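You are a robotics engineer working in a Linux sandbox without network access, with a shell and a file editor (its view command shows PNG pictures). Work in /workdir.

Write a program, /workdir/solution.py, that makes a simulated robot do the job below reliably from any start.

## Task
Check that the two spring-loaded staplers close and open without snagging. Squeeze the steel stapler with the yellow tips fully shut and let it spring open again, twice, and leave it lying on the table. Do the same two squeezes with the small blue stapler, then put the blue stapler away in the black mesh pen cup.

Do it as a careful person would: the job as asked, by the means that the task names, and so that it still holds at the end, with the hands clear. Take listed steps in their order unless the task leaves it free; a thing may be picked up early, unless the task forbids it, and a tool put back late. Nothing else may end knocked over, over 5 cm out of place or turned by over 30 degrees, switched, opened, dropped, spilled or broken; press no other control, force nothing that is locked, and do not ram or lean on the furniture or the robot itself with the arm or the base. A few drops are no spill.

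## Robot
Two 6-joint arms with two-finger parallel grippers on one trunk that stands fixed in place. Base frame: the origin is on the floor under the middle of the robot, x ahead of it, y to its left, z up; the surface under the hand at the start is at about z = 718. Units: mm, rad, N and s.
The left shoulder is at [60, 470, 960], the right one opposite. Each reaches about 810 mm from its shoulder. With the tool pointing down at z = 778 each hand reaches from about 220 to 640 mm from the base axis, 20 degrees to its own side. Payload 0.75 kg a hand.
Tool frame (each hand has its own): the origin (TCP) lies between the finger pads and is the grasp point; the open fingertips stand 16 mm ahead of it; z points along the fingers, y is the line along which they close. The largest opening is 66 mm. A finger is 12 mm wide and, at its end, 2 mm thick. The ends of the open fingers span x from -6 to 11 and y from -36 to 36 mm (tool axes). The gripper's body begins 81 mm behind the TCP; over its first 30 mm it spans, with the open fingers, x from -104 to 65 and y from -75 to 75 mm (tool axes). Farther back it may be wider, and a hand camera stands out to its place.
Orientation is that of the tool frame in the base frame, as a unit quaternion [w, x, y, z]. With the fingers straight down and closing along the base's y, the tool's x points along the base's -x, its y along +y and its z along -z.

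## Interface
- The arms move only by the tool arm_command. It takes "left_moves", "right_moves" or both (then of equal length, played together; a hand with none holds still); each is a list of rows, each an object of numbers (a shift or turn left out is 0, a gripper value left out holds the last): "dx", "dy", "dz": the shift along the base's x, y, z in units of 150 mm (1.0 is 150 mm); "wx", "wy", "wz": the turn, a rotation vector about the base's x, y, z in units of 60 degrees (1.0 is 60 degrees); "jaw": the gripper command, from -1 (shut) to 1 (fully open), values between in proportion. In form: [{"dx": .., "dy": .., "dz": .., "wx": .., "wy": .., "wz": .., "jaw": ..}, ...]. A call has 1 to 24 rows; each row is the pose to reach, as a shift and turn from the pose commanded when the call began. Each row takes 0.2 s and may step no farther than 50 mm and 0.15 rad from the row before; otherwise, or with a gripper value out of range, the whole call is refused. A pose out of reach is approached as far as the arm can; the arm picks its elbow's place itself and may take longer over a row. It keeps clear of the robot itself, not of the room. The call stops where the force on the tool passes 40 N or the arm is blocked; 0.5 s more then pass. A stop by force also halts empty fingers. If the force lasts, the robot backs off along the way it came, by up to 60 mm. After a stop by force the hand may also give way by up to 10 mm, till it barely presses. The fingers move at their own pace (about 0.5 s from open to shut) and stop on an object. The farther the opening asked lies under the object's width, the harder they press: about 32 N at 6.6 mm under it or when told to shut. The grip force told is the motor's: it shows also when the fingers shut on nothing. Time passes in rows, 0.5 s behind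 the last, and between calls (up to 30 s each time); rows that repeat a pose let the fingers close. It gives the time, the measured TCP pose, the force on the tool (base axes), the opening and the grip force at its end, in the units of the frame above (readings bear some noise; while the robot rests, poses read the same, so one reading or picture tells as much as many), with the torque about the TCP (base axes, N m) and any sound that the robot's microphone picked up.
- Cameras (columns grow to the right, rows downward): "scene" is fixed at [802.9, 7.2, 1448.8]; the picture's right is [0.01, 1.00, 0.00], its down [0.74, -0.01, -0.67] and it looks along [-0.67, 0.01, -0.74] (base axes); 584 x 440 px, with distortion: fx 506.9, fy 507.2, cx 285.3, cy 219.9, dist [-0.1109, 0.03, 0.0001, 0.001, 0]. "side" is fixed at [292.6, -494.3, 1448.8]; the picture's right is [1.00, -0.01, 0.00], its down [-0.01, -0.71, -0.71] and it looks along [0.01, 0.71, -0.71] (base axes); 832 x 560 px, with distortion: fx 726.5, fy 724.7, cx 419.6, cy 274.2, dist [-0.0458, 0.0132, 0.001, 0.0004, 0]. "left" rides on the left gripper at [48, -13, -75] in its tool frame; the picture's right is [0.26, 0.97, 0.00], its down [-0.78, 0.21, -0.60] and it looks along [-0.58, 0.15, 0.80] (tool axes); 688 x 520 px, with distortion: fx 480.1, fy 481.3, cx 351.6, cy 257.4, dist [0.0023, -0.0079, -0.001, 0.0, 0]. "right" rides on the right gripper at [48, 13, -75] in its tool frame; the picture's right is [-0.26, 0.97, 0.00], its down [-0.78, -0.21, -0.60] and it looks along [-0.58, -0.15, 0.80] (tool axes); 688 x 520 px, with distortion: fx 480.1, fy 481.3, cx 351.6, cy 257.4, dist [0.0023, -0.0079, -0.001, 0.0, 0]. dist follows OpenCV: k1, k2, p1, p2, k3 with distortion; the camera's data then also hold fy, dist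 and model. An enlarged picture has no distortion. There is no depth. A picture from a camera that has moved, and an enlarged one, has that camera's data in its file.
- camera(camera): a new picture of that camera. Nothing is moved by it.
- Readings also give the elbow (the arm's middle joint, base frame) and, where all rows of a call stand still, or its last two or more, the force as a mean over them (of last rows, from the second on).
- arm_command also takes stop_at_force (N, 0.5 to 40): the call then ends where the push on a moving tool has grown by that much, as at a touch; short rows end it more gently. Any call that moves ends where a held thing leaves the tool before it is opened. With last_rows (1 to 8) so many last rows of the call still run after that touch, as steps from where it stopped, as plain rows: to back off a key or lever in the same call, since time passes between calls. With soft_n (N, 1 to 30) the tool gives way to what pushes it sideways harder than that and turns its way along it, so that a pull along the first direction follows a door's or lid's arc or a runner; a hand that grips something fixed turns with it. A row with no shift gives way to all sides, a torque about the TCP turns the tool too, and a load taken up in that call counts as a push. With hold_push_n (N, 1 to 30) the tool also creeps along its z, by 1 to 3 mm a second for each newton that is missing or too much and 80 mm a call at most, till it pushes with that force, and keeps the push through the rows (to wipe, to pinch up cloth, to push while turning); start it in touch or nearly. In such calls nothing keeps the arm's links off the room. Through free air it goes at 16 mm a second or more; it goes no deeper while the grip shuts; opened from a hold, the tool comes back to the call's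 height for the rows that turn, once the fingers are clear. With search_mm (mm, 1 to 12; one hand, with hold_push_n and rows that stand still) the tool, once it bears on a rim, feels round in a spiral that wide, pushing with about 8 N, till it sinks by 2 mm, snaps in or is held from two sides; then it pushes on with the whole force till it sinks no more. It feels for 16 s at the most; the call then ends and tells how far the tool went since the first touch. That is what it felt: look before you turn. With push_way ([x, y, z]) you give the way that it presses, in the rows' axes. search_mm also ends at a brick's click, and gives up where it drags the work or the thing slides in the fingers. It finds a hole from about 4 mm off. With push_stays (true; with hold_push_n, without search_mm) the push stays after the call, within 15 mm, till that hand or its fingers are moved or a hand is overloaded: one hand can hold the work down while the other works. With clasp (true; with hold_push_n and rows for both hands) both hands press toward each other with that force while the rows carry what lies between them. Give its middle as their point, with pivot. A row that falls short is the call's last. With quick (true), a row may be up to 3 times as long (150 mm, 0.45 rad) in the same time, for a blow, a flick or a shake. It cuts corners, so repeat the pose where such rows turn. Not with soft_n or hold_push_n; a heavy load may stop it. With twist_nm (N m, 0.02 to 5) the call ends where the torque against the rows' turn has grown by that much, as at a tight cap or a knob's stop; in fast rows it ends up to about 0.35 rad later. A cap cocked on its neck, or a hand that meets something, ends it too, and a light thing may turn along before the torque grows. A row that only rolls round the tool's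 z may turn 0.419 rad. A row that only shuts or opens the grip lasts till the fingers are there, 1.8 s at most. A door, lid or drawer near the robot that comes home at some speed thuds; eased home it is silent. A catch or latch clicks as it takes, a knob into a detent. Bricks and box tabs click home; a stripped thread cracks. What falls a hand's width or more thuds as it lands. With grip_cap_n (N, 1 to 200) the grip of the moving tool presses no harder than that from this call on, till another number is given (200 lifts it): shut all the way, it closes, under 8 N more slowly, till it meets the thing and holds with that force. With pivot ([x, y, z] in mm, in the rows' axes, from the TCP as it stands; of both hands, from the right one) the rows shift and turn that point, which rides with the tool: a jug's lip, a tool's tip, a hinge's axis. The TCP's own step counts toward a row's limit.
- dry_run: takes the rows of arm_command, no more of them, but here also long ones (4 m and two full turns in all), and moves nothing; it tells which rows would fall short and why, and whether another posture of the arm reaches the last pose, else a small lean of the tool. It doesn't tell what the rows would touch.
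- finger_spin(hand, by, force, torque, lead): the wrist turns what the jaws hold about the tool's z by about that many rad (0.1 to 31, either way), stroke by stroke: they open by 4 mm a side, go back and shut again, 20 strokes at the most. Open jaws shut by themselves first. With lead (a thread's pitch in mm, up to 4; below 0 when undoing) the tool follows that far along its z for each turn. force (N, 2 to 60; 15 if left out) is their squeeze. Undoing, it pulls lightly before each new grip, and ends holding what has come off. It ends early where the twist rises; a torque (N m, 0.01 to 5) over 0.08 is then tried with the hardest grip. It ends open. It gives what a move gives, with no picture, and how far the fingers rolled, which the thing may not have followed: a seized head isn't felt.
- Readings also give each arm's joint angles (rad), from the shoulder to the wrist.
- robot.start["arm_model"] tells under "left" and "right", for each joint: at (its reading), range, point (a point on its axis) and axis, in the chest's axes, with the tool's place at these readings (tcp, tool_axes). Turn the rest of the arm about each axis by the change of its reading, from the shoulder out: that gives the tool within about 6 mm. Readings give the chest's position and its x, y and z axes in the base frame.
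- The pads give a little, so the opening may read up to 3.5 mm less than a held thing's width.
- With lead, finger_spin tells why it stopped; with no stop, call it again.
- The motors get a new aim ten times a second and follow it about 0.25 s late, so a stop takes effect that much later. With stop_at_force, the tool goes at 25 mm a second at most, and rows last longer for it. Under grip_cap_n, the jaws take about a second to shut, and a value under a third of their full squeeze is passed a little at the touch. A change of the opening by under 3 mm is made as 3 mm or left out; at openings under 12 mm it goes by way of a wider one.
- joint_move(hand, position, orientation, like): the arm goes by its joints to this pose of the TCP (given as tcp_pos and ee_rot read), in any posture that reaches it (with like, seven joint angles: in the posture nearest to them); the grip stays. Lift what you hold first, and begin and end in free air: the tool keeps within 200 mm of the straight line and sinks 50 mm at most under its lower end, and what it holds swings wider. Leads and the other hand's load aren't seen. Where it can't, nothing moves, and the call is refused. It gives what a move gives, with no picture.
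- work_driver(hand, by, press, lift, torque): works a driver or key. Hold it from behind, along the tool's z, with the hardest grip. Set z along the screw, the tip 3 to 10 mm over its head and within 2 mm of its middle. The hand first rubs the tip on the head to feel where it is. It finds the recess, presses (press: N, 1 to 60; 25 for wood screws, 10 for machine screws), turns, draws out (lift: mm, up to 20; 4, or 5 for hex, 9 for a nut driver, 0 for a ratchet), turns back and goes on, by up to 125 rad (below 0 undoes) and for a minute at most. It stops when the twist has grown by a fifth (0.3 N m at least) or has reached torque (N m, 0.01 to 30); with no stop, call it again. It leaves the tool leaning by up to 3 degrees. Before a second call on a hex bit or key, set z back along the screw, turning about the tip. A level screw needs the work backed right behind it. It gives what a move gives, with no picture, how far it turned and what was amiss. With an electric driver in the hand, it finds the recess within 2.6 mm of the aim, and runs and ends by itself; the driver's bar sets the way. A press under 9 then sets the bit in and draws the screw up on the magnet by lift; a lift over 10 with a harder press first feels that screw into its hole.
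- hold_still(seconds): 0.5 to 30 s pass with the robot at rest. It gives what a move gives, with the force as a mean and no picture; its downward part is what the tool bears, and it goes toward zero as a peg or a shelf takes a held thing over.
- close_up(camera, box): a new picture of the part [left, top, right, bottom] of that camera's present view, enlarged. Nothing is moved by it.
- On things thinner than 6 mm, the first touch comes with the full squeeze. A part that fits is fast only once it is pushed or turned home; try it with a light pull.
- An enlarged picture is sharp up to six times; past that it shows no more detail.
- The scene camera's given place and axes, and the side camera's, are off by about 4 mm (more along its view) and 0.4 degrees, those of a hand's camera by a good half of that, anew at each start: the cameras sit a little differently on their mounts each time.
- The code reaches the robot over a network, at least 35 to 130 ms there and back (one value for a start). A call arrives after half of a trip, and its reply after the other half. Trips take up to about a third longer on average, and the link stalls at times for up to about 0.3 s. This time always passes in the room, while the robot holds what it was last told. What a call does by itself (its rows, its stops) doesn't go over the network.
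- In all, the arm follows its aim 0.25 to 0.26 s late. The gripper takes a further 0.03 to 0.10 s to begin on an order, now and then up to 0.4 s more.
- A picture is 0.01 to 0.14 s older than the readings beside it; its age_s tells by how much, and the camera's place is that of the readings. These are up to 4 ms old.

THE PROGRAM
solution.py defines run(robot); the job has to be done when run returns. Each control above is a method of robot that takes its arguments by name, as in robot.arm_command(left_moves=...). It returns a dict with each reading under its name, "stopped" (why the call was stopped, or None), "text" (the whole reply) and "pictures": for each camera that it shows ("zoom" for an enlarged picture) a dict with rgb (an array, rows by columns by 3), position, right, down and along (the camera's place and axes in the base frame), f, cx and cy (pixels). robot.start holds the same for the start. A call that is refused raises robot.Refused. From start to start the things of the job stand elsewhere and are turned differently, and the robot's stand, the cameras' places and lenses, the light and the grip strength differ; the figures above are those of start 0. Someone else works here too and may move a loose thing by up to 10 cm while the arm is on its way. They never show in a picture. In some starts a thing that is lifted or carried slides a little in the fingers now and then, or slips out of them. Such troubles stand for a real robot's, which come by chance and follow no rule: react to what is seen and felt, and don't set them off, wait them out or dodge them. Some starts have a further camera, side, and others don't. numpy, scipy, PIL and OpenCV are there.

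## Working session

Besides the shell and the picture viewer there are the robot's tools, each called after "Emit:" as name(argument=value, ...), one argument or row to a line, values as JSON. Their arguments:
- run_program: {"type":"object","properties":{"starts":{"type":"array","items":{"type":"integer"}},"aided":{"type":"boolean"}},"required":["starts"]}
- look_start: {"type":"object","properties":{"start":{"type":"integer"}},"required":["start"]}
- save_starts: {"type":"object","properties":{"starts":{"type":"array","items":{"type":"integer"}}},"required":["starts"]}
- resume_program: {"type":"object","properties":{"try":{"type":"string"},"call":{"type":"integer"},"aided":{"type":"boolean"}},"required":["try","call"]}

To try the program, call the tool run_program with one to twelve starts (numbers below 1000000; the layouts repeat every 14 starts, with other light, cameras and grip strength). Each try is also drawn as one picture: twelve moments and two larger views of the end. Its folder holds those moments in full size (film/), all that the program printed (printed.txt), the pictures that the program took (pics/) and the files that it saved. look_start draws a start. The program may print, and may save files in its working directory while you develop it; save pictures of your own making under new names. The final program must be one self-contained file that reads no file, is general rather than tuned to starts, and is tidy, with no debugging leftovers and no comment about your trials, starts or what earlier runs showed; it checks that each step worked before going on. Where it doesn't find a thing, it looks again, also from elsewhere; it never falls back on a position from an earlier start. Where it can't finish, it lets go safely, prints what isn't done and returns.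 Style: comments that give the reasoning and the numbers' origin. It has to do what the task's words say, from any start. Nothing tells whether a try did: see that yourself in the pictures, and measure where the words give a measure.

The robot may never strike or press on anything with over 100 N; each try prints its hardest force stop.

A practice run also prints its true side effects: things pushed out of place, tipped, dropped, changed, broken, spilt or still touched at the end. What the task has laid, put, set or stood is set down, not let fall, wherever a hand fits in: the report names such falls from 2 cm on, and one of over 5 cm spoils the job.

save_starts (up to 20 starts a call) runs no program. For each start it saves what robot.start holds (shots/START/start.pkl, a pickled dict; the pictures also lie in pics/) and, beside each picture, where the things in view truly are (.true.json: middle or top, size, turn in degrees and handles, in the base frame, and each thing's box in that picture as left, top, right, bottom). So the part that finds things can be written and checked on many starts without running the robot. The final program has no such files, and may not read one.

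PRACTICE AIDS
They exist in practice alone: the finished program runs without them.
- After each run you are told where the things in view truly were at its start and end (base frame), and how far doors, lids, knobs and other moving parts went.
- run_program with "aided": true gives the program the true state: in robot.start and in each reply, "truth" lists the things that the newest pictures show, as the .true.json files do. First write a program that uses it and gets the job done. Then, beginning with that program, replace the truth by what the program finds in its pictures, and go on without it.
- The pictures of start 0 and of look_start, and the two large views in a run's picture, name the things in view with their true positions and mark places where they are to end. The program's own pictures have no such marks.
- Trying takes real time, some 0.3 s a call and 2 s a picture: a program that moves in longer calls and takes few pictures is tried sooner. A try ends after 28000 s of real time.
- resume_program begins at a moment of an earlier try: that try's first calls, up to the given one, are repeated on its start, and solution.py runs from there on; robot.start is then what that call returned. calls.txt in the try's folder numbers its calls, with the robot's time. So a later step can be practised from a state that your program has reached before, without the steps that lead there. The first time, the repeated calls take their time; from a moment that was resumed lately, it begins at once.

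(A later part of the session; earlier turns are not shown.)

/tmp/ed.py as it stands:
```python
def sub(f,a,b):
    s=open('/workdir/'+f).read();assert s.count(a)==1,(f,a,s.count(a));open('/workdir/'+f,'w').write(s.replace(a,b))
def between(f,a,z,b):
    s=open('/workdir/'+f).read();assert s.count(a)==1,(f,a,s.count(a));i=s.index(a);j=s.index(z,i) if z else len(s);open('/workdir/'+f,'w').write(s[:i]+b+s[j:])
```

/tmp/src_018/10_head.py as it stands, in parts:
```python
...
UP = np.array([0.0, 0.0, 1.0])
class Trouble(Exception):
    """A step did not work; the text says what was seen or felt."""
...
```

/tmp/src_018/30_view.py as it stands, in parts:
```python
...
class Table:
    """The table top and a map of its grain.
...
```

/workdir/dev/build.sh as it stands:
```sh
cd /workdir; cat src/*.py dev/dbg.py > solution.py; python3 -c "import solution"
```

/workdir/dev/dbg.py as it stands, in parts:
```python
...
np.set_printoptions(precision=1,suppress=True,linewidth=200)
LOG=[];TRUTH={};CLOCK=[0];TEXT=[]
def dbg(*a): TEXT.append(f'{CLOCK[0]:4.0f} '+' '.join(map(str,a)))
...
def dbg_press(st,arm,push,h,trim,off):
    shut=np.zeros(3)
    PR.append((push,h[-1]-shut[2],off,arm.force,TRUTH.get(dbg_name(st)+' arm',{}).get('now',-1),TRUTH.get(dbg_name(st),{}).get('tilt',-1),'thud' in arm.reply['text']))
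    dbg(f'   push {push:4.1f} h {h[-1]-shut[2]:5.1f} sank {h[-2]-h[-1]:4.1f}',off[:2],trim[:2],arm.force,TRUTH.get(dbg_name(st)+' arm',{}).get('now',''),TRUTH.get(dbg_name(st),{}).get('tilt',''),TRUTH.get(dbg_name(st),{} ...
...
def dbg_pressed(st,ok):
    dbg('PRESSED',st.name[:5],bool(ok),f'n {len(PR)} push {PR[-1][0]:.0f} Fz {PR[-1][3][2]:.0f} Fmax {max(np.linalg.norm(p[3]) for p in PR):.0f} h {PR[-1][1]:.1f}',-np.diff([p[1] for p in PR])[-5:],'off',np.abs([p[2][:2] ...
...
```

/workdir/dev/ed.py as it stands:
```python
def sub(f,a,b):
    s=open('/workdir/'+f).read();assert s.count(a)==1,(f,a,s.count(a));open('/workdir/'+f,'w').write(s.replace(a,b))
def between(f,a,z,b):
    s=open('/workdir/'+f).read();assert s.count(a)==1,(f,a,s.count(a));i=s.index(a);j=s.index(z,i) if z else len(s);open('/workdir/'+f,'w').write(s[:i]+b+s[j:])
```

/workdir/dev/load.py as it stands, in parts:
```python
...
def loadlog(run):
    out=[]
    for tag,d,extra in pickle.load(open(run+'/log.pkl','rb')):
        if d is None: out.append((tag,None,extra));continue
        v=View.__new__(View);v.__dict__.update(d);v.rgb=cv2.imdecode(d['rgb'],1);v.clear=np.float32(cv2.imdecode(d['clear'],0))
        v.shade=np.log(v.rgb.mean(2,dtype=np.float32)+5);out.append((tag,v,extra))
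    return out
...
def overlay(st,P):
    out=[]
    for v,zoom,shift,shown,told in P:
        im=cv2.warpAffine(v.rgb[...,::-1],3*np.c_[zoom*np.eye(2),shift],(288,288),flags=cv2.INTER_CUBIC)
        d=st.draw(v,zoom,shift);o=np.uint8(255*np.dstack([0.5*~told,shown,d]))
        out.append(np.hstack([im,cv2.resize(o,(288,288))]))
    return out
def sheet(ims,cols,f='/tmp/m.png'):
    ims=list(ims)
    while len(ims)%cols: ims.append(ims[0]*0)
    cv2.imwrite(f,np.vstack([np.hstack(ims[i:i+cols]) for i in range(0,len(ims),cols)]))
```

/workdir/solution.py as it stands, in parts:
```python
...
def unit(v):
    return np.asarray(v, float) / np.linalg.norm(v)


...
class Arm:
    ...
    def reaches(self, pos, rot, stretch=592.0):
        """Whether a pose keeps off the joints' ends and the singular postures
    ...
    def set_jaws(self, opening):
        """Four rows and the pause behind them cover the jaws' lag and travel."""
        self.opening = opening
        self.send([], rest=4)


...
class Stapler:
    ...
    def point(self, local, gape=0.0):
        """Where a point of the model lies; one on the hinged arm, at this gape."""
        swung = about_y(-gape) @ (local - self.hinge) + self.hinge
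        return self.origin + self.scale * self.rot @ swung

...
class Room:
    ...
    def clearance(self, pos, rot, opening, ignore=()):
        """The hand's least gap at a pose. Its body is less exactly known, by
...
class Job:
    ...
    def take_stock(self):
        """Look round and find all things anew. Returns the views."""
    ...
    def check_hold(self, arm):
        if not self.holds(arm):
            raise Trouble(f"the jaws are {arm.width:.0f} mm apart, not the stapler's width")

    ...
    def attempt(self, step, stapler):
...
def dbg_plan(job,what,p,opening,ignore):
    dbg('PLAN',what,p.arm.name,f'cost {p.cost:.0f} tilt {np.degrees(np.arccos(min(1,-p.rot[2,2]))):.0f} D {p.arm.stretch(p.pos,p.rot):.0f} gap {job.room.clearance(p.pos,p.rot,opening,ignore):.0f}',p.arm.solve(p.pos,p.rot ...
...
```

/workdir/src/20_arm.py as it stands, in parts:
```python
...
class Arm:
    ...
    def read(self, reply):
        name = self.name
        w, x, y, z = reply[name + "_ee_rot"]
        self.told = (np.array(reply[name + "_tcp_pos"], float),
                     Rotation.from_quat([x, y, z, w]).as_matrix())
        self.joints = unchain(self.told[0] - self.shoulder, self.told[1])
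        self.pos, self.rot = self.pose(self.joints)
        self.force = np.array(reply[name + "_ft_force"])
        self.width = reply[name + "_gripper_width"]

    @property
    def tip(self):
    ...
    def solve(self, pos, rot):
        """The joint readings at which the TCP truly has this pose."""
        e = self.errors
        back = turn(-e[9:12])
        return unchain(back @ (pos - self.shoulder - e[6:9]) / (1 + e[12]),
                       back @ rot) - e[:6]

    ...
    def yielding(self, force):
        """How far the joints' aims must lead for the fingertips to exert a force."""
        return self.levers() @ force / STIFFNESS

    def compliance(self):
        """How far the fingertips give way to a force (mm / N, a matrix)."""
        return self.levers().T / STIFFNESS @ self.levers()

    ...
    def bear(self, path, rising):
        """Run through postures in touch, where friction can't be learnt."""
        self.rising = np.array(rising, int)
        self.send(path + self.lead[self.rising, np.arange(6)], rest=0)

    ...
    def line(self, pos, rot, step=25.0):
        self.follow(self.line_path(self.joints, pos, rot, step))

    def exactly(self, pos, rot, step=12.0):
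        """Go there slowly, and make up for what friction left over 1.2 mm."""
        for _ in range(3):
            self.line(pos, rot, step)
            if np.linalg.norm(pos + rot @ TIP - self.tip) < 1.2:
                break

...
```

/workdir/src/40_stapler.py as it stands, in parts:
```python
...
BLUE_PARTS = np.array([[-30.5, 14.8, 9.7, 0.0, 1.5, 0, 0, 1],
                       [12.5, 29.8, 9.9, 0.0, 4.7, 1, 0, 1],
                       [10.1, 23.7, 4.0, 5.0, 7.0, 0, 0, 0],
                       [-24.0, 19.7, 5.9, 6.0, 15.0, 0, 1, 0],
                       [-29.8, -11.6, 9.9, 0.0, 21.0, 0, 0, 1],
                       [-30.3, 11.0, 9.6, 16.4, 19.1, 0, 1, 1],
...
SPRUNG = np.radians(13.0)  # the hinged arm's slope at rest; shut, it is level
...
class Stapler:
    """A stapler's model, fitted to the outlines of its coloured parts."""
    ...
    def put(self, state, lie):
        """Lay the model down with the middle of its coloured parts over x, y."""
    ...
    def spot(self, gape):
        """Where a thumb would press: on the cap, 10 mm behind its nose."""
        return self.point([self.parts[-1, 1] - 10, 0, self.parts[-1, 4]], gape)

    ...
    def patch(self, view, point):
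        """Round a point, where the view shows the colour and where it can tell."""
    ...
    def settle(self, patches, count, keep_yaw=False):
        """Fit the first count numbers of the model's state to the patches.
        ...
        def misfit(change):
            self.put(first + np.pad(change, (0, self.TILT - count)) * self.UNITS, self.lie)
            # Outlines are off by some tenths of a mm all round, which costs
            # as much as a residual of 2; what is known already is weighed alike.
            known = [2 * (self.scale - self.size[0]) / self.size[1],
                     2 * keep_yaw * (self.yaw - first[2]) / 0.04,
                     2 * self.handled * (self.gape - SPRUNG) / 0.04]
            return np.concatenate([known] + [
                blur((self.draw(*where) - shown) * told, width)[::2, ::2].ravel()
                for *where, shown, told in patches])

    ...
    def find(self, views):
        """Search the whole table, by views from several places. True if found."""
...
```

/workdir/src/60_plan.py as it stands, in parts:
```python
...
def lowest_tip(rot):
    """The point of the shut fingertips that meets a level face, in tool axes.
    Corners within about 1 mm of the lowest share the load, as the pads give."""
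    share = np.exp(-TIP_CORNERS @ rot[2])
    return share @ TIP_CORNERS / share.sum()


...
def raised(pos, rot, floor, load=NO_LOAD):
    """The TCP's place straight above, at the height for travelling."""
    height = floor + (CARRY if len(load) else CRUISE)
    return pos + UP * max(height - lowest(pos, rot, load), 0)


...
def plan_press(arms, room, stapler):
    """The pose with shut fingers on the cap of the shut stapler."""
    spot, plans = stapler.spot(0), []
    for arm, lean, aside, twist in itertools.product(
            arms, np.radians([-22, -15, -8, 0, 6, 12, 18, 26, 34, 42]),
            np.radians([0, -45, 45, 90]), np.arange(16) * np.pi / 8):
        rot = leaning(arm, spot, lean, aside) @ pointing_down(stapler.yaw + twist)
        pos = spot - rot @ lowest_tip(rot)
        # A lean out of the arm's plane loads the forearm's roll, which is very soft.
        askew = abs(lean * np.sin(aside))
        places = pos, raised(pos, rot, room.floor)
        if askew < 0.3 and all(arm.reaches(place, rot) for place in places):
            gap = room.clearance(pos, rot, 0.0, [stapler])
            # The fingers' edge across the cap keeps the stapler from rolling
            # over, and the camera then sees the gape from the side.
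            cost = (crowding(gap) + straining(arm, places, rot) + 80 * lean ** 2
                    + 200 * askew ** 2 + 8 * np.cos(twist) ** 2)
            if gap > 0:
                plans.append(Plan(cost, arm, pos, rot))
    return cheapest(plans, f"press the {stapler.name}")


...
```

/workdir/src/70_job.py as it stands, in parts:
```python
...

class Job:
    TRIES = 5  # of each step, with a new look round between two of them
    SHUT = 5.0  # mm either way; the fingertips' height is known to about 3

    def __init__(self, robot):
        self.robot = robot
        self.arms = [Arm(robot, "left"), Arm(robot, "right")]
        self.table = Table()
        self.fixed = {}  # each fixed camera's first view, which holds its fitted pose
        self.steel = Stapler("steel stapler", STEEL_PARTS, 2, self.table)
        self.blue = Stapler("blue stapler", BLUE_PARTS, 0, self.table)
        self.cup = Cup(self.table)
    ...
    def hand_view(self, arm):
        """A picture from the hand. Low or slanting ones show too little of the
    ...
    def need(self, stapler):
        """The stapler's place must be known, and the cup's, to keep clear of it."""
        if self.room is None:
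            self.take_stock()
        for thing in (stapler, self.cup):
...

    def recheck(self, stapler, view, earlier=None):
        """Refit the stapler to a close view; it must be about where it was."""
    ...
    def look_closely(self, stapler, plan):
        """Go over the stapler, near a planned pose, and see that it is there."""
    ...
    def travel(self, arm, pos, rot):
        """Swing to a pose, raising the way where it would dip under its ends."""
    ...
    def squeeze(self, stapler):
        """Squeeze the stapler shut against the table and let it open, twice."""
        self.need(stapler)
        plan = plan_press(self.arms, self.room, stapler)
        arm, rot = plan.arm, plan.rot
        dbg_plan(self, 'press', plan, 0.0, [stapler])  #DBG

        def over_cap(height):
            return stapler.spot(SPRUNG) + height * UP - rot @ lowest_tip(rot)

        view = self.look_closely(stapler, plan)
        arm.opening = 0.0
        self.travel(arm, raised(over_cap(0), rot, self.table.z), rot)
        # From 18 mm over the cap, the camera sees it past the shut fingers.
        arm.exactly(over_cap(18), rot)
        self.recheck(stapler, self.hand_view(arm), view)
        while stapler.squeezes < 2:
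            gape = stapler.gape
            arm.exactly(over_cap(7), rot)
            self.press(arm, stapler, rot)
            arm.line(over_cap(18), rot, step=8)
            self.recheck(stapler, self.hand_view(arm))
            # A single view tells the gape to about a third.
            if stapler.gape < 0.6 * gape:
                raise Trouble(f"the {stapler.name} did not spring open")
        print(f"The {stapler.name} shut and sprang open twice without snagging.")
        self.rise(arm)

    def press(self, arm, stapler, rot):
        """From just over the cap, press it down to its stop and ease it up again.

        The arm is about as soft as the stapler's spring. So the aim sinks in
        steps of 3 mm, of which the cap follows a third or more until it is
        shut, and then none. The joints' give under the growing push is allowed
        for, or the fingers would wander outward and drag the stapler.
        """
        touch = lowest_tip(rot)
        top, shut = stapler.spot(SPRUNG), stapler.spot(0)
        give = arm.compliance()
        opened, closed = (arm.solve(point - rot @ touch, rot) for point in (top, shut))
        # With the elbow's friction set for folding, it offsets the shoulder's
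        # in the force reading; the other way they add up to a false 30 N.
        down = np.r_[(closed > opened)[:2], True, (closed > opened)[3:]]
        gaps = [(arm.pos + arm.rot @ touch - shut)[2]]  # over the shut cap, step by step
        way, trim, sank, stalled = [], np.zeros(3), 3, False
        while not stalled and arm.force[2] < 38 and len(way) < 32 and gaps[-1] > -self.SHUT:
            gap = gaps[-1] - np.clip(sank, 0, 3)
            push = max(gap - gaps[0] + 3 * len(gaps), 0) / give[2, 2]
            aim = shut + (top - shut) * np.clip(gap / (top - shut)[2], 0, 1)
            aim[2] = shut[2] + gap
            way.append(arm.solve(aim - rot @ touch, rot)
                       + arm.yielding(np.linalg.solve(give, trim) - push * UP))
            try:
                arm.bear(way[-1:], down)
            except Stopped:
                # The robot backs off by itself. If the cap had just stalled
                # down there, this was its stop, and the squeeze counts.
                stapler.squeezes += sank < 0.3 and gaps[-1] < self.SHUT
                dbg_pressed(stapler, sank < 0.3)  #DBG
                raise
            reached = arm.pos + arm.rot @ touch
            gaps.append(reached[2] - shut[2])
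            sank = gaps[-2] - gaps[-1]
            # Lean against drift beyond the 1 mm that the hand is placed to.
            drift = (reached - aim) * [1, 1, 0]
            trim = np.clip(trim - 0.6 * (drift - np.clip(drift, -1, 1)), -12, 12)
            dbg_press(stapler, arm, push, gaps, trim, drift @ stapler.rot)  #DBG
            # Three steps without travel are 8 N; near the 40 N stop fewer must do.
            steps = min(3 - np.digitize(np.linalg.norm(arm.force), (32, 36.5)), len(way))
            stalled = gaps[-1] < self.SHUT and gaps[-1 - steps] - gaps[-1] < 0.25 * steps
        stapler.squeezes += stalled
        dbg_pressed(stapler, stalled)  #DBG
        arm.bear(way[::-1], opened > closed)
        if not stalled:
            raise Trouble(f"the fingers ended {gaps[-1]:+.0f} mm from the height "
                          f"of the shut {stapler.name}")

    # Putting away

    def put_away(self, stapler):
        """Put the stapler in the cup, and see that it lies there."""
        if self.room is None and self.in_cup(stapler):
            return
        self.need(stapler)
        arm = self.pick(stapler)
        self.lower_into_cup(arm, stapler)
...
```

```bash
cd /workdir && grep -h -A1 'heard' runs/022_start*/log.txt runs/018_start*/log.txt | grep '   push' | sed 's/.*\] \([0-9.-]*\) [0-9]* \[.*/\1/' | sort | uniq -c; grep -ho "heard: [a-z ,]*" runs/0*/log.txt | sort | uniq -c; cat > /tmp/e.py <<'E'
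exec(open('dev/ed.py').read())
f='src/70_job.py'
between(f,"    def press(self","    # Putting away",'''    def press(self, arm, stapler, rot):
        """From just over the cap, press it down to its stop and ease it up again.

        The arm is about as soft as the stapler's spring. So the aim sinks in
        steps worth 2.5 N, of which the cap follows a part until it is shut,
        and then none. The joints' give under the growing push is allowed for,
        or the fingers would wander and drag the stapler.
        """
        touch = lowest_tip(rot)
        top, shut = stapler.spot(SPRUNG), stapler.spot(0)
        give = arm.compliance()
        step = np.clip(2.5 * give[2, 2], 2, 5)
        opened, closed = (arm.solve(point - rot @ touch, rot) for point in (top, shut))
        # With the elbow's friction set for folding, it offsets the shoulder's
        # in the force reading; the other way they add up to a false 30 N.
        down = np.r_[(closed > opened)[:2], True, (closed > opened)[3:]]
        gaps = [(arm.pos + arm.rot @ touch - shut)[2]]  # over the shut cap, step by step
        way, trim, sank, thud, home = [], np.zeros(3), step, False, False
        # 32 steps would be 80 N; a cap can't be 6 mm lower than it was seen.
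        while not home and arm.force[2] < 38 and len(way) < 32 and gaps[-1] > -6:
            gap = gaps[-1] - np.clip(sank, 0, step)
            push = max(gap - gaps[0] + step * len(gaps), 0) / give[2, 2]
            aim = shut + (top - shut) * np.clip(gap / (top - shut)[2], 0, 1)
            aim[2] = shut[2] + gap
            way.append(arm.solve(aim - rot @ touch, rot)
                       + arm.yielding(np.linalg.solve(give, trim) - push * UP))
            try:
                arm.bear(way[-1:], down)
            except Stopped:
                # The robot backs off by itself; the squeeze may have been full.
                stapler.squeezes += thud or arm.heard_thud or is_shut(gaps, 1)
                dbg_pressed(stapler, thud or arm.heard_thud or is_shut(gaps, 1))  #DBG
                raise
            reached = arm.pos + arm.rot @ touch
            gaps.append(reached[2] - shut[2])
            sank = gaps[-2] - gaps[-1]
            # Lean against drift beyond the 1 mm that the hand is placed to.
            drift = (reached - aim) * [1, 1, 0]
            trim = np.clip(trim - 0.6 * (drift - np.clip(drift, -1, 1)), -12, 12)
            dbg_press(stapler, arm, push, gaps, trim, drift @ stapler.rot)  #DBG
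            # Friction can hold the arm for two steps, but not for three. Fewer
            # will do once the stapler was heard to shut, or near the 40 N stop.
            thud = thud or arm.heard_thud
            home = is_shut(gaps, 1 if thud else 3 - np.digitize(arm.force[2], (31, 35)))
            home = home and not DBG_HARD  #DBG
        stapler.squeezes += home
        dbg_pressed(stapler, home)  #DBG
        arm.bear(way[::-1], opened > closed)
        if not home:
            raise Trouble(f"the fingers ended {gaps[-1]:+.0f} mm from the height "
                          f"of the shut {stapler.name}")

''')
sub(f,'''    SHUT = 5.0  # mm either way; the fingertips' height is known to about 3
''','')
sub(f,'''class Job:
''','''def is_shut(gaps, steps):
    """Whether the fingers have stood still on the shut cap for so many steps.
    Their height is known to about 3 mm; each mm beyond asks for a step more."""
    steps += int(max(gaps[-1] - 3, 0))
    # At the stop the pads still give 0.15 mm a step, and readings are rounded.
    return bool(gaps[-1] < 8 and steps < len(gaps)
                and gaps[-1 - steps] - gaps[-1] < 0.15 * (steps + 1))


class Job:
''')
between(f,"        while stapler.squeezes < 2:","        print(f\"The {stapler.name} shut",'''        self.check_open(stapler)
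        while stapler.squeezes < 2:
            arm.exactly(over_cap(7), rot)
            self.press(arm, stapler, rot)
            arm.line(over_cap(18), rot, step=8)
            self.recheck(stapler, self.hand_view(arm))
            self.check_open(stapler)
''')
sub(f,'''    def press(self''','''    def check_open(self, stapler):
        if stapler.gape < SPRUNG / 2:  # a view tells the gape to about a third
            raise Trouble(f"the {stapler.name} does not look sprung open")

    def press(self''')
f='src/20_arm.py'
sub(f,'''        self.width = reply[name + "_gripper_width"]
''','''        self.width = reply[name + "_gripper_width"]
        self.heard_thud = "thud" in reply.get("text", "")
''')
f='src/40_stapler.py'
sub(f,"2 * self.handled * (self.gape - SPRUNG) / 0.04]","2 * (self.gape - SPRUNG) / 0.1]")
sub('dev/dbg.py',"LOG=[];TRUTH={}","DBG_HARD=False;LOG=[];TRUTH={}")
E
python3 /tmp/e.py; cat > /tmp/b.py <<'E'
exec(open('dev/load.py').read())
L=loadlog('runs/022_start13')
VV=[v for t,v,e in L if t=='survey'];z=[e for t,v,e in L if t=='z'][0]
tb=Table();tb.z=z;bl=Stapler('blue',BLUE_PARTS,0,tb)
bl.find(VV[12:24]);s0=bl.state;ims=[]
for t,v,e in L:
    if t=='left' and 130<v.clock<199:
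        bl.put(s0,0);P=[bl.patch(v,bl.middle)];bl.settle(P,3,True);print(v.clock,bl.settle(P,5,True),np.degrees(bl.gape),bl.scale,bl.state[:2]-s0[:2]);ims+=overlay(bl,P)
sheet(ims,2)
E
python3 /tmp/b.py
```

```text
      8 12.4
     11 12.5
      6 12.6
      6 12.7
      5 12.8
      4 12.9
     18 13.0
     65 heard: thud
136.0 0.9433917 13.171534918047136 1.011472189102225 [-0.7  0.9]
143.3 0.8775609 12.986076904373173 1.0109372629067928 [-0.7 -0.1]
170.6 0.9063256 13.064947842104543 1.0106500248581964 [ 0.1 -0.6]
197.0 0.86461544 12.990292319672479 1.0104506974792566 [-0.3 -0.9]
```

View /tmp/m.png

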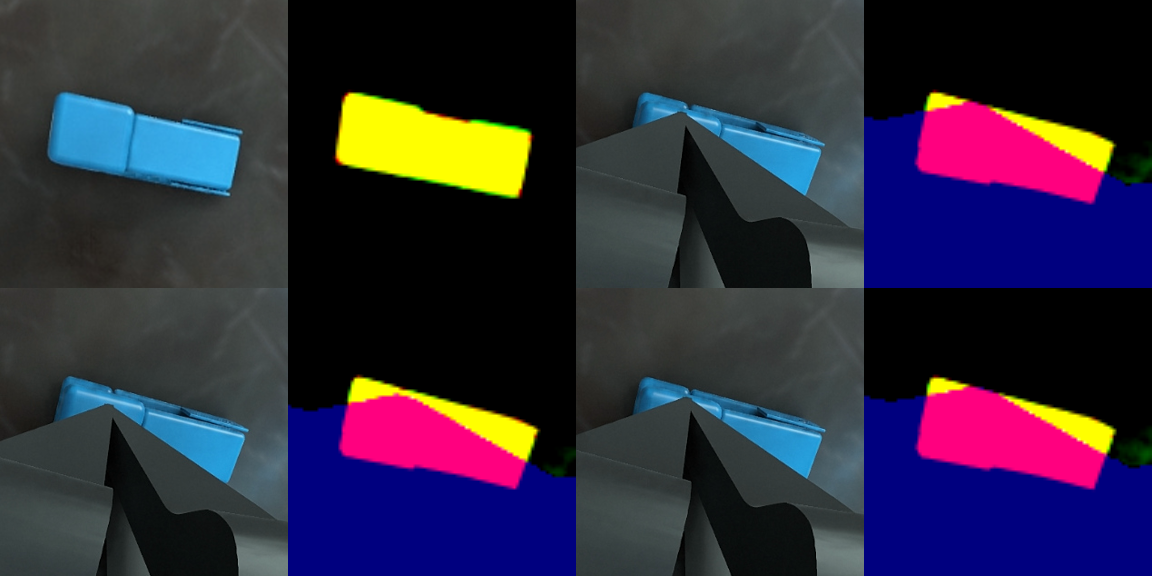

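```bash
cd /workdir && cat > /tmp/e.py <<'E'
exec(open('dev/ed.py').read())
f='src/70_job.py'
between(f,"        self.need(stapler)\n        plan = plan_press","        print(f\"The {stapler.name} shut",'''        self.need(stapler)
        self.check_open(stapler)
        plan = plan_press(self.arms, self.room, stapler)
        arm, rot = plan.arm, plan.rot
        dbg_plan(self, 'press', plan, 0.0, [stapler])  #DBG
        back = -20 * rot[:, 2]  # from here the camera sees the cap past the fingers

        def on_cap():
            return stapler.spot(SPRUNG) - rot @ lowest_tip(rot)

        view = self.look_closely(stapler, plan)
        arm.opening = 0.0
        self.travel(arm, raised(on_cap() + back, rot, self.table.z), rot)
        arm.exactly(on_cap() + back, rot)
        self.recheck(stapler, self.hand_view(arm), view)
        while stapler.squeezes < 2:
            arm.exactly(on_cap() + 7 * UP, rot)
            self.press(arm, stapler, rot)
            arm.line(on_cap() + back, rot, step=8)
            self.recheck(stapler, self.hand_view(arm))
            self.check_open(stapler)
''')
sub(f,'''            home = is_shut(gaps, 1 if thud else 3 - np.digitize(arm.force[2], (31, 35)))
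''','''            home = is_shut(gaps, max(3 - thud - np.digitize(arm.force[2], (31, 35)), 1))
''')
between(f,"        arm.bear(way[::-1], opened > closed)\n","    # Putting away",'''        # Back at the step that aims at the shut cap, only the spring holds
        # the fingers higher than that.
        pause = int(np.clip(gaps[0] / step, 1, len(way))) - 1
        arm.bear(way[pause:][::-1], opened > closed)
        lifted = (arm.pos + arm.rot @ touch - shut)[2]
        dbg('lifted', round(lifted, 1), round(gaps[pause + 1], 1), round(gaps[0] - step * (pause + 1), 1))  #DBG
        arm.bear(way[pause::-1], opened > closed)
        if not home:
            raise Trouble(f"the fingers ended {gaps[-1]:+.0f} mm from the height "
                          f"of the shut {stapler.name}")
        if lifted < gaps[pause + 1] / 2:
            raise Trouble(f"the {stapler.name} snagged as it opened")

''')
f='src/60_plan.py'
sub(f,'''            gap = room.clearance(pos, rot, 0.0, [stapler])
''','''            gap = min(room.clearance(pos - back * rot[:, 2], rot, 0.0, [stapler])
                      for back in (0, 20))
''')
E
python3 /tmp/e.py; sh dev/build.sh; sed -i 's/^DBG_HARD=False/DBG_HARD=True/; s/arm.force\[2\] < 38 and/arm.force[2] < 60 and/' solution.py
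```

```text
(no output)
```

Emit:
run_program(
  starts=[14],
  aided=true,
)

```text
start 14: the program ran to its end; ended at 531 s after 333 calls; force stops 4, the hardest at 46 N; side effects: none; picture: runs/023_start14/film.png
truly, at the start (base frame, mm): steel stapler arm middle [370.0, 119.0, 743.0], turned to -0.0 degrees (shut 0.0, open 13.0); small blue stapler arm middle [346.0, -30.0, 739.0], turned to -0.0 degrees (shut 0.0, open 13.0); small blue stapler middle [346.0, -30.0, 728.0], turned -55.0 degrees; black mesh pen cup middle [460.0, -48.0, 766.0], turned -163.0 degrees; small purple bottle cap middle [451.0, -183.0, 784.0], turned -85.0 degrees; small purple bottle middle [451.0, -183.0, 753.0], turned -85.0 degrees; steel stapler middle [371.0, 120.0, 728.0], turned -84.0 degrees; white fluted cup middle [466.0, 240.0, 755.0], turned -85.0 degrees; tiny off-white bottle cap middle [515.0, 114.0, 763.0], turned -85.0 degrees; tiny off-white bottle middle [515.0, 114.0, 742.0], turned -85.0 degrees
truly, at the end (base frame, mm): steel stapler arm middle [373.0, 113.0, 743.0], turned to -0.0 degrees (shut 0.0, open 13.0); small blue stapler arm middle [465.0, -44.0, 752.0], turned to -0.0 degrees (shut 0.0, open 13.0); small blue stapler middle [469.0, -55.0, 752.0], turned -69.0 degrees; black mesh pen cup middle [461.0, -46.0, 766.0], turned -161.0 degrees; small purple bottle cap middle [451.0, -183.0, 784.0], turned -85.0 degrees; white fluted cup middle [466.0, 240.0, 755.0], turned -85.0 degrees; small purple bottle middle [451.0, -183.0, 753.0], turned -85.0 degrees; steel stapler middle [374.0, 113.0, 728.0], turned -84.0 degrees; tiny off-white bottle cap middle [515.0, 114.0, 763.0], turned -85.0 degrees; kettle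 base middle [581.0, -332.0, 732.0], turned -85.0 degrees; tiny off-white bottle middle [515.0, 114.0, 742.0], turned -85.0 degrees; teaspoon middle [505.0, -509.0, 725.0], turned -79.0 degrees
truly, parts that move: steel stapler arm turns from 0 (shut) to 13 (open) degrees: -0 at the start, -0 to 13 on the way, -0 at the end; small blue stapler arm turns from 0 (shut) to 13 (open) degrees: -0 at the start, -0 to 13 on the way, -0 at the end; kettle lid turns from 0 (shut) to 85 (open) degrees: -0 at the start, -0 to -0 on the way, -0 at the end; kettle switch turns from 0 (shut) to 12 (open) degrees: -0 at the start, -0 to -0 on the way, -0 at the end
Trouble: the left arm stopped: stopped in row 1 (left hand): the force on the tool passed its limit at 46 N (the readings are from after the stop); the commanded pose is now the measured one.
Trouble: the left arm stopped: stopped in row 1 (left hand): the force on the tool passed its limit at 40 N (the readings are from after the stop); the commanded pose is now the measured one.
The steel stapler shut and sprang open twice without snagging.
Done: squeezing the steel stapler twice.
Trouble: the right arm stopped: stopped in row 1 (right hand): the force on the tool passed its limit at 40 N (the readings are from after the stop); the commanded pose is now the measured one.
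Trouble: the right arm stopped: stopped in row 1 (right hand): the force on the tool passed its limit at 40 N (the readings are from after the stop); the commanded pose is now the measured one.
The blue stapler shut and sprang open twice without snagging.
Done: squeezing the blue stapler twice.
Done: putting the blue stapler in the pen cup.
```

```bash
cd /workdir && cat > dev/droptest.py <<'E'

_pick=Job.pick
def pick(self,stapler):
    arm=_pick(self,stapler)
    self.n=getattr(self,'n',0)+1
    if self.n<=5:
        rng=np.random.default_rng()
        p=np.r_[0.5*arm.pos[:2]+0.5*np.array([430,-90])+rng.normal(0,25,2),arm.pos[2]]
        if np.linalg.norm((p-self.cup.rim)[:2])>70 and arm.reaches(p,arm.rot,575): arm.line(p,arm.rot)
        arm.set_jaws(arm.width+rng.uniform(4,12));arm.set_jaws(0.0);self.check_hold(arm)
    return arm
Job.pick=pick;Job.TRIES=9
def _jr(self):
    self.take_stock();print(self.attempt(self.put_away,self.blue),self.n)
Job.run=_jr
_ds=dbg_stock
def dbg_stock(job,things):
    _ds(job,things);t=TRUTH.get('small blue stapler');a=TRUTH.get('small blue stapler arm');b=job.blue
    if t: dbg('TRUE',job.blue in things,'lie',b.lie,b.dbg[1][0][0],b.dbg[1][-1][0],np.degrees(b.state[5:7]),round(b.state[7],1),'tilt',t['tilt'],t['centre'],'err',b.point([0,0,10.5])-t['centre'],'axis',round(np.degrees(np.arccos(np.clip(-b.rot[:,1]@unit(a['axis']),-1,1)))))
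_print=print
def print(*a):
    if 'the jaws are 0' not in str(a[0]): _print(*a)
E
sh dev/build.sh; cat dev/droptest.py >> solution.py
```

```text
(no output)
```

Emit:
run_program(
  starts=[0,1,4,6,13],
  aided=true,
)

```text
start 0: the program ran to its end; ended at 635 s after 280 calls; force stops 0; side effects: none; picture: runs/024_start0/film.png
truly, at the start (base frame, mm): steel stapler arm middle [370.0, 119.0, 743.0], turned to -0.0 degrees (shut 0.0, open 13.0); small blue stapler arm middle [346.0, -30.0, 739.0], turned to -0.0 degrees (shut 0.0, open 13.0); small blue stapler middle [346.0, -30.0, 728.0], turned -55.0 degrees; black mesh pen cup middle [460.0, -48.0, 766.0], turned -163.0 degrees; steel stapler middle [371.0, 120.0, 728.0], turned -84.0 degrees; white fluted cup middle [466.0, 240.0, 755.0], turned -85.0 degrees; tiny off-white bottle cap middle [515.0, 114.0, 763.0], turned -85.0 degrees; small purple bottle cap middle [451.0, -183.0, 784.0], turned -85.0 degrees; tiny off-white bottle middle [515.0, 114.0, 742.0], turned -85.0 degrees; small purple bottle middle [451.0, -183.0, 753.0], turned -85.0 degrees
truly, at the end (base frame, mm): steel stapler arm middle [370.0, 119.0, 743.0], turned to -0.0 degrees (shut 0.0, open 13.0); small blue stapler arm middle [277.0, -60.0, 728.0], turned to -0.0 degrees (shut 0.0, open 13.0); small blue stapler middle [286.0, -55.0, 728.0], turned -58.0 degrees; black mesh pen cup middle [460.0, -48.0, 766.0], turned -163.0 degrees; small purple bottle cap middle [451.0, -183.0, 784.0], turned -85.0 degrees; white fluted cup middle [466.0, 240.0, 755.0], turned -85.0 degrees; small purple bottle middle [451.0, -183.0, 753.0], turned -85.0 degrees; steel stapler middle [371.0, 120.0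, 728.0], turned -84.0 degrees; tiny off-white bottle cap middle [515.0, 114.0, 763.0], turned -85.0 degrees; kettle base middle [581.0, -332.0, 732.0], turned -85.0 degrees; tiny off-white bottle middle [515.0, 114.0, 742.0], turned -85.0 degrees; teaspoon middle [505.0, -509.0, 725.0], turned -79.0 degrees
truly, parts that move: steel stapler arm turns from 0 (shut) to 13 (open) degrees: -0 at the start, -0 to -0 on the way, -0 at the end; small blue stapler arm turns from 0 (shut) to 13 (open) degrees: -0 at the start, -0 to -0 on the way, -0 at the end; kettle lid turns from 0 (shut) to 85 (open) degrees: -0 at the start, -0 to -0 on the way, -0 at the end; kettle switch turns from 0 (shut) to 12 (open) degrees: -0 at the start, -0 to -0 on the way, -0 at the end
Trouble: the blue stapler is not where it was seen before.
Trouble: the blue stapler is not where it was seen before.
Trouble: the blue stapler is not where it was seen before.
Trouble: the blue stapler is not where it was seen before.
Trouble: the blue stapler is not where it was seen before.
Trouble: the blue stapler is not where it was seen before.
Trouble: the blue stapler is not where it was seen before.
Trouble: the blue stapler is not where it was seen before.
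False 1

start 1: the program ran to its end; ended at 660 s after 339 calls; force stops 0; side effects: none; picture: runs/024_start1/film.png
truly, at the start (base frame, mm): steel stapler arm middle [431.0, 138.0, 736.0], turned to -0.0 degrees (shut 0.0, open 13.0); small blue stapler arm middle [533.0, -109.0, 732.0], turned to -0.0 degrees (shut 0.0, open 13.0); small blue stapler middle [533.0, -109.0, 722.0], turned -146.0 degrees; black mesh pen cup middle [629.0, -66.0, 758.0], turned 15.0 degrees; steel stapler middle [431.0, 138.0, 722.0], turned -85.0 degrees; white fluted cup middle [526.0, 260.0, 750.0], turned -85.0 degrees; tiny off-white bottle cap middle [710.0, 145.0, 754.0], turned -85.0 degrees
truly, at the end (base frame, mm): steel stapler arm middle [431.0, 138.0, 736.0], turned to -0.0 degrees (shut 0.0, open 13.0); small blue stapler arm middle [622.0, -70.0, 744.0], turned to -0.0 degrees (shut 0.0, open 13.0); small blue stapler middle [630.0, -63.0, 745.0], turned 37.0 degrees; black mesh pen cup middle [629.0, -66.0, 758.0], turned 15.0 degrees; white fluted cup middle [526.0, 260.0, 750.0], turned -85.0 degrees; steel stapler middle [431.0, 138.0, 722.0], turned -85.0 degrees; teaspoon middle [562.0, -489.0, 719.0], turned -79.0 degrees; kettle base middle [639.0, -312.0, 726.0], turned -85.0 degrees; small purple bottle cap middle [644.0, -151.0, 775.0], turned -85.0 degrees; small purple bottle middle [644.0, -151.0, 745.0], turned -85.0 degrees
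truly, parts that move: steel stapler arm turns from 0 (shut) to 13 (open) degrees: -0 at the start, -0 to -0 on the way, -0 at the end; small blue stapler arm turns from 0 (shut) to 13 (open) degrees: -0 at the start, -0 to 1.4 on the way, -0 at the end
Trouble: the blue stapler is not where it was seen before.
True 6

start 4: the program ran to its end; ended at 706 s after 364 calls; force stops 0; side effects: purple bottle tipped; purple bottle was pushed out of place; picture: runs/024_start4/film.png
truly, at the start (base frame, mm): steel stapler arm middle [478.0, 141.0, 747.0], turned to -0.0 degrees (shut 0.0, open 13.0); small blue stapler arm middle [306.0, -53.0, 743.0], turned to -0.0 degrees (shut 0.0, open 13.0); small blue stapler middle [306.0, -53.0, 732.0], turned 157.0 degrees; black mesh pen cup middle [570.0, 25.0, 770.0], turned -74.0 degrees; small purple bottle cap middle [402.0, -160.0, 791.0], turned -94.0 degrees; small purple bottle middle [402.0, -160.0, 759.0], turned -94.0 degrees; tiny off-white bottle cap middle [513.0, 123.0, 768.0], turned -94.0 degrees; steel stapler middle [478.0, 141.0, 732.0], turned -94.0 degrees; tiny off-white bottle middle [513.0, 123.0, 747.0], turned -94.0 degrees; white fluted cup middle [592.0, 247.0, 759.0], turned -94.0 degrees
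truly, at the end (base frame, mm): steel stapler arm middle [484.0, 145.0, 747.0], turned to -0.0 degrees (shut 0.0, open 13.0); small blue stapler arm middle [471.0, 70.0, 743.0], turned to -0.0 degrees (shut 0.0, open 13.0); small blue stapler middle [471.0, 70.0, 732.0], turned -50.0 degrees; black mesh pen cup middle [570.0, 25.0, 770.0], turned -74.0 degrees; small purple bottle cap middle [365.0, -350.0, 736.0], turned -161.0 degrees; small purple bottle middle [376.0, -381.0, 736.0], turned -161.0 degrees; tiny off-white bottle cap middle [513.0, 123.0, 768.0], turned -94.0 degrees; steel stapler middle [484.0, 145.0, 732.0], turned -88.0 degrees; white fluted cup middle [592.0, 247.0, 759.0], turned -94.0 degrees; tiny off-white bottle middle [513.0, 123.0, 747.0], turned -94.0 degrees; teaspoon middle [509.0, -499.0, 729.0], turned -88.0 degrees; kettle base middle [614.0, -336.0, 736.0], turned -94.0 degrees
truly, parts that move: steel stapler arm turns from 0 (shut) to 13 (open) degrees: -0 at the start, -0 to -0 on the way, -0 at the end; small blue stapler arm turns from 0 (shut) to 13 (open) degrees: -0 at the start, -0 to 1.6 on the way, -0 at the end; table stationery drawer slides from 0 (shut) to 280 (open) mm: 0 at the start, 0 to 0 on the way, 0 at the end
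Trouble: the right arm stopped: stopped in row 7 (right hand): the held thing left the tool; the commanded pose is now the measured one.
Trouble: the right arm stopped: stopped in row 6 (right hand): the held thing left the tool; the commanded pose is now the measured one.
Trouble: the right arm stopped: stopped in row 6 (right hand): the held thing left the tool; the commanded pose is now the measured one.
Trouble: the blue stapler is not where it was seen before.
False 4

start 6: the program ran to its end; ended at 599 s after 309 calls; force stops 0; side effects: none; picture: runs/024_start6/film.png
truly, at the start (base frame, mm): steel stapler arm middle [439.0, 157.0, 747.0], turned to -0.0 degrees (shut 0.0, open 13.0); small blue stapler arm middle [460.0, -95.0, 743.0], turned to -0.0 degrees (shut 0.0, open 13.0); small blue stapler middle [461.0, -95.0, 733.0], turned -7.0 degrees; black mesh pen cup middle [604.0, 47.0, 769.0], turned -118.0 degrees; steel stapler middle [439.0, 157.0, 733.0], turned -86.0 degrees; small purple bottle cap middle [625.0, -142.0, 784.0], turned -87.0 degrees; white fluted cup middle [538.0, 274.0, 760.0], turned -87.0 degrees; small purple bottle middle [625.0, -142.0, 755.0], turned -87.0 degrees; kettle base middle [636.0, -301.0, 736.0], turned -87.0 degrees; tiny off-white bottle cap middle [699.0, 153.0, 764.0], turned -87.0 degrees; teaspoon middle [554.0, -476.0, 730.0], turned -81.0 degrees
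truly, at the end (base frame, mm): steel stapler arm middle [439.0, 157.0, 747.0], turned to -0.0 degrees (shut 0.0, open 13.0); small blue stapler arm middle [603.0, 37.0, 737.0], turned to -0.0 degrees (shut 0.0, open 13.0); small blue stapler middle [610.0, 45.0, 737.0], turned -39.0 degrees; black mesh pen cup middle [613.0, 43.0, 769.0], turned -114.0 degrees; white fluted cup middle [538.0, 274.0, 760.0], turned -87.0 degrees; steel stapler middle [439.0, 157.0, 733.0], turned -86.0 degrees; teaspoon middle [554.0, -476.0, 730.0], turned -81.0 degrees; kettle base middle [636.0, -301.0, 736.0], turned -87.0 degrees; small purple bottle cap middle [625.0, -142.0, 784.0], turned -87.0 degrees; small purple bottle middle [625.0, -142.0, 755.0], turned -87.0 degrees
truly, parts that move: steel stapler arm turns from 0 (shut) to 13 (open) degrees: -0 at the start, -0 to -0 on the way, -0 at the end; small blue stapler arm turns from 0 (shut) to 13 (open) degrees: -0 at the start, -0 to 2.8 on the way, -0 at the end
True 6

start 13: the program ran to its end; ended at 597 s after 310 calls; force stops 0; side effects: purple bottle tipped; purple bottle was pushed out of place; picture: runs/024_start13/film.png
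truly, at the start (base frame, mm): steel stapler arm middle [401.0, 154.0, 738.0], turned to -0.0 degrees (shut 0.0, open 13.0); small blue stapler arm middle [486.0, 36.0, 735.0], turned to -0.0 degrees (shut 0.0, open 13.0); small blue stapler middle [486.0, 36.0, 724.0], turned 34.0 degrees; black mesh pen cup middle [641.0, -53.0, 762.0], turned 66.0 degrees; steel stapler middle [401.0, 154.0, 724.0], turned -90.0 degrees; small purple bottle cap middle [549.0, -152.0, 775.0], turned -90.0 degrees; white fluted cup middle [506.0, 268.0, 751.0], turned -90.0 degrees; small purple bottle middle [549.0, -152.0, 746.0], turned -90.0 degrees; tiny off-white bottle cap middle [639.0, 138.0, 755.0], turned -90.0 degrees; tiny off-white bottle middle [639.0, 138.0, 736.0], turned -90.0 degrees
truly, at the end (base frame, mm): steel stapler arm middle [401.0, 154.0, 738.0], turned to -0.0 degrees (shut 0.0, open 13.0); small blue stapler arm middle [631.0, -50.0, 749.0], turned to -0.0 degrees (shut 0.0, open 13.0); small blue stapler middle [633.0, -40.0, 749.0], turned -6.0 degrees; black mesh pen cup middle [638.0, -53.0, 762.0], turned 66.0 degrees; white fluted cup middle [506.0, 268.0, 751.0], turned -90.0 degrees; steel stapler middle [401.0, 154.0, 724.0], turned -90.0 degrees; teaspoon middle [479.0, -482.0, 720.0], turned -84.0 degrees; kettle base middle [571.0, -312.0, 727.0], turned -90.0 degrees; sponge middle [531.0, -607.0, 730.0]; tiny off-white bottle cap middle [639.0, 138.0, 755.0], turned -90.0 degrees
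truly, parts that move: steel stapler arm turns from 0 (shut) to 13 (open) degrees: -0 at the start, -0 to -0 on the way, -0 at the end; small blue stapler arm turns from 0 (shut) to 13 (open) degrees: -0 at the start, -0 to 1.3 on the way, -0 at the end
True 6
```

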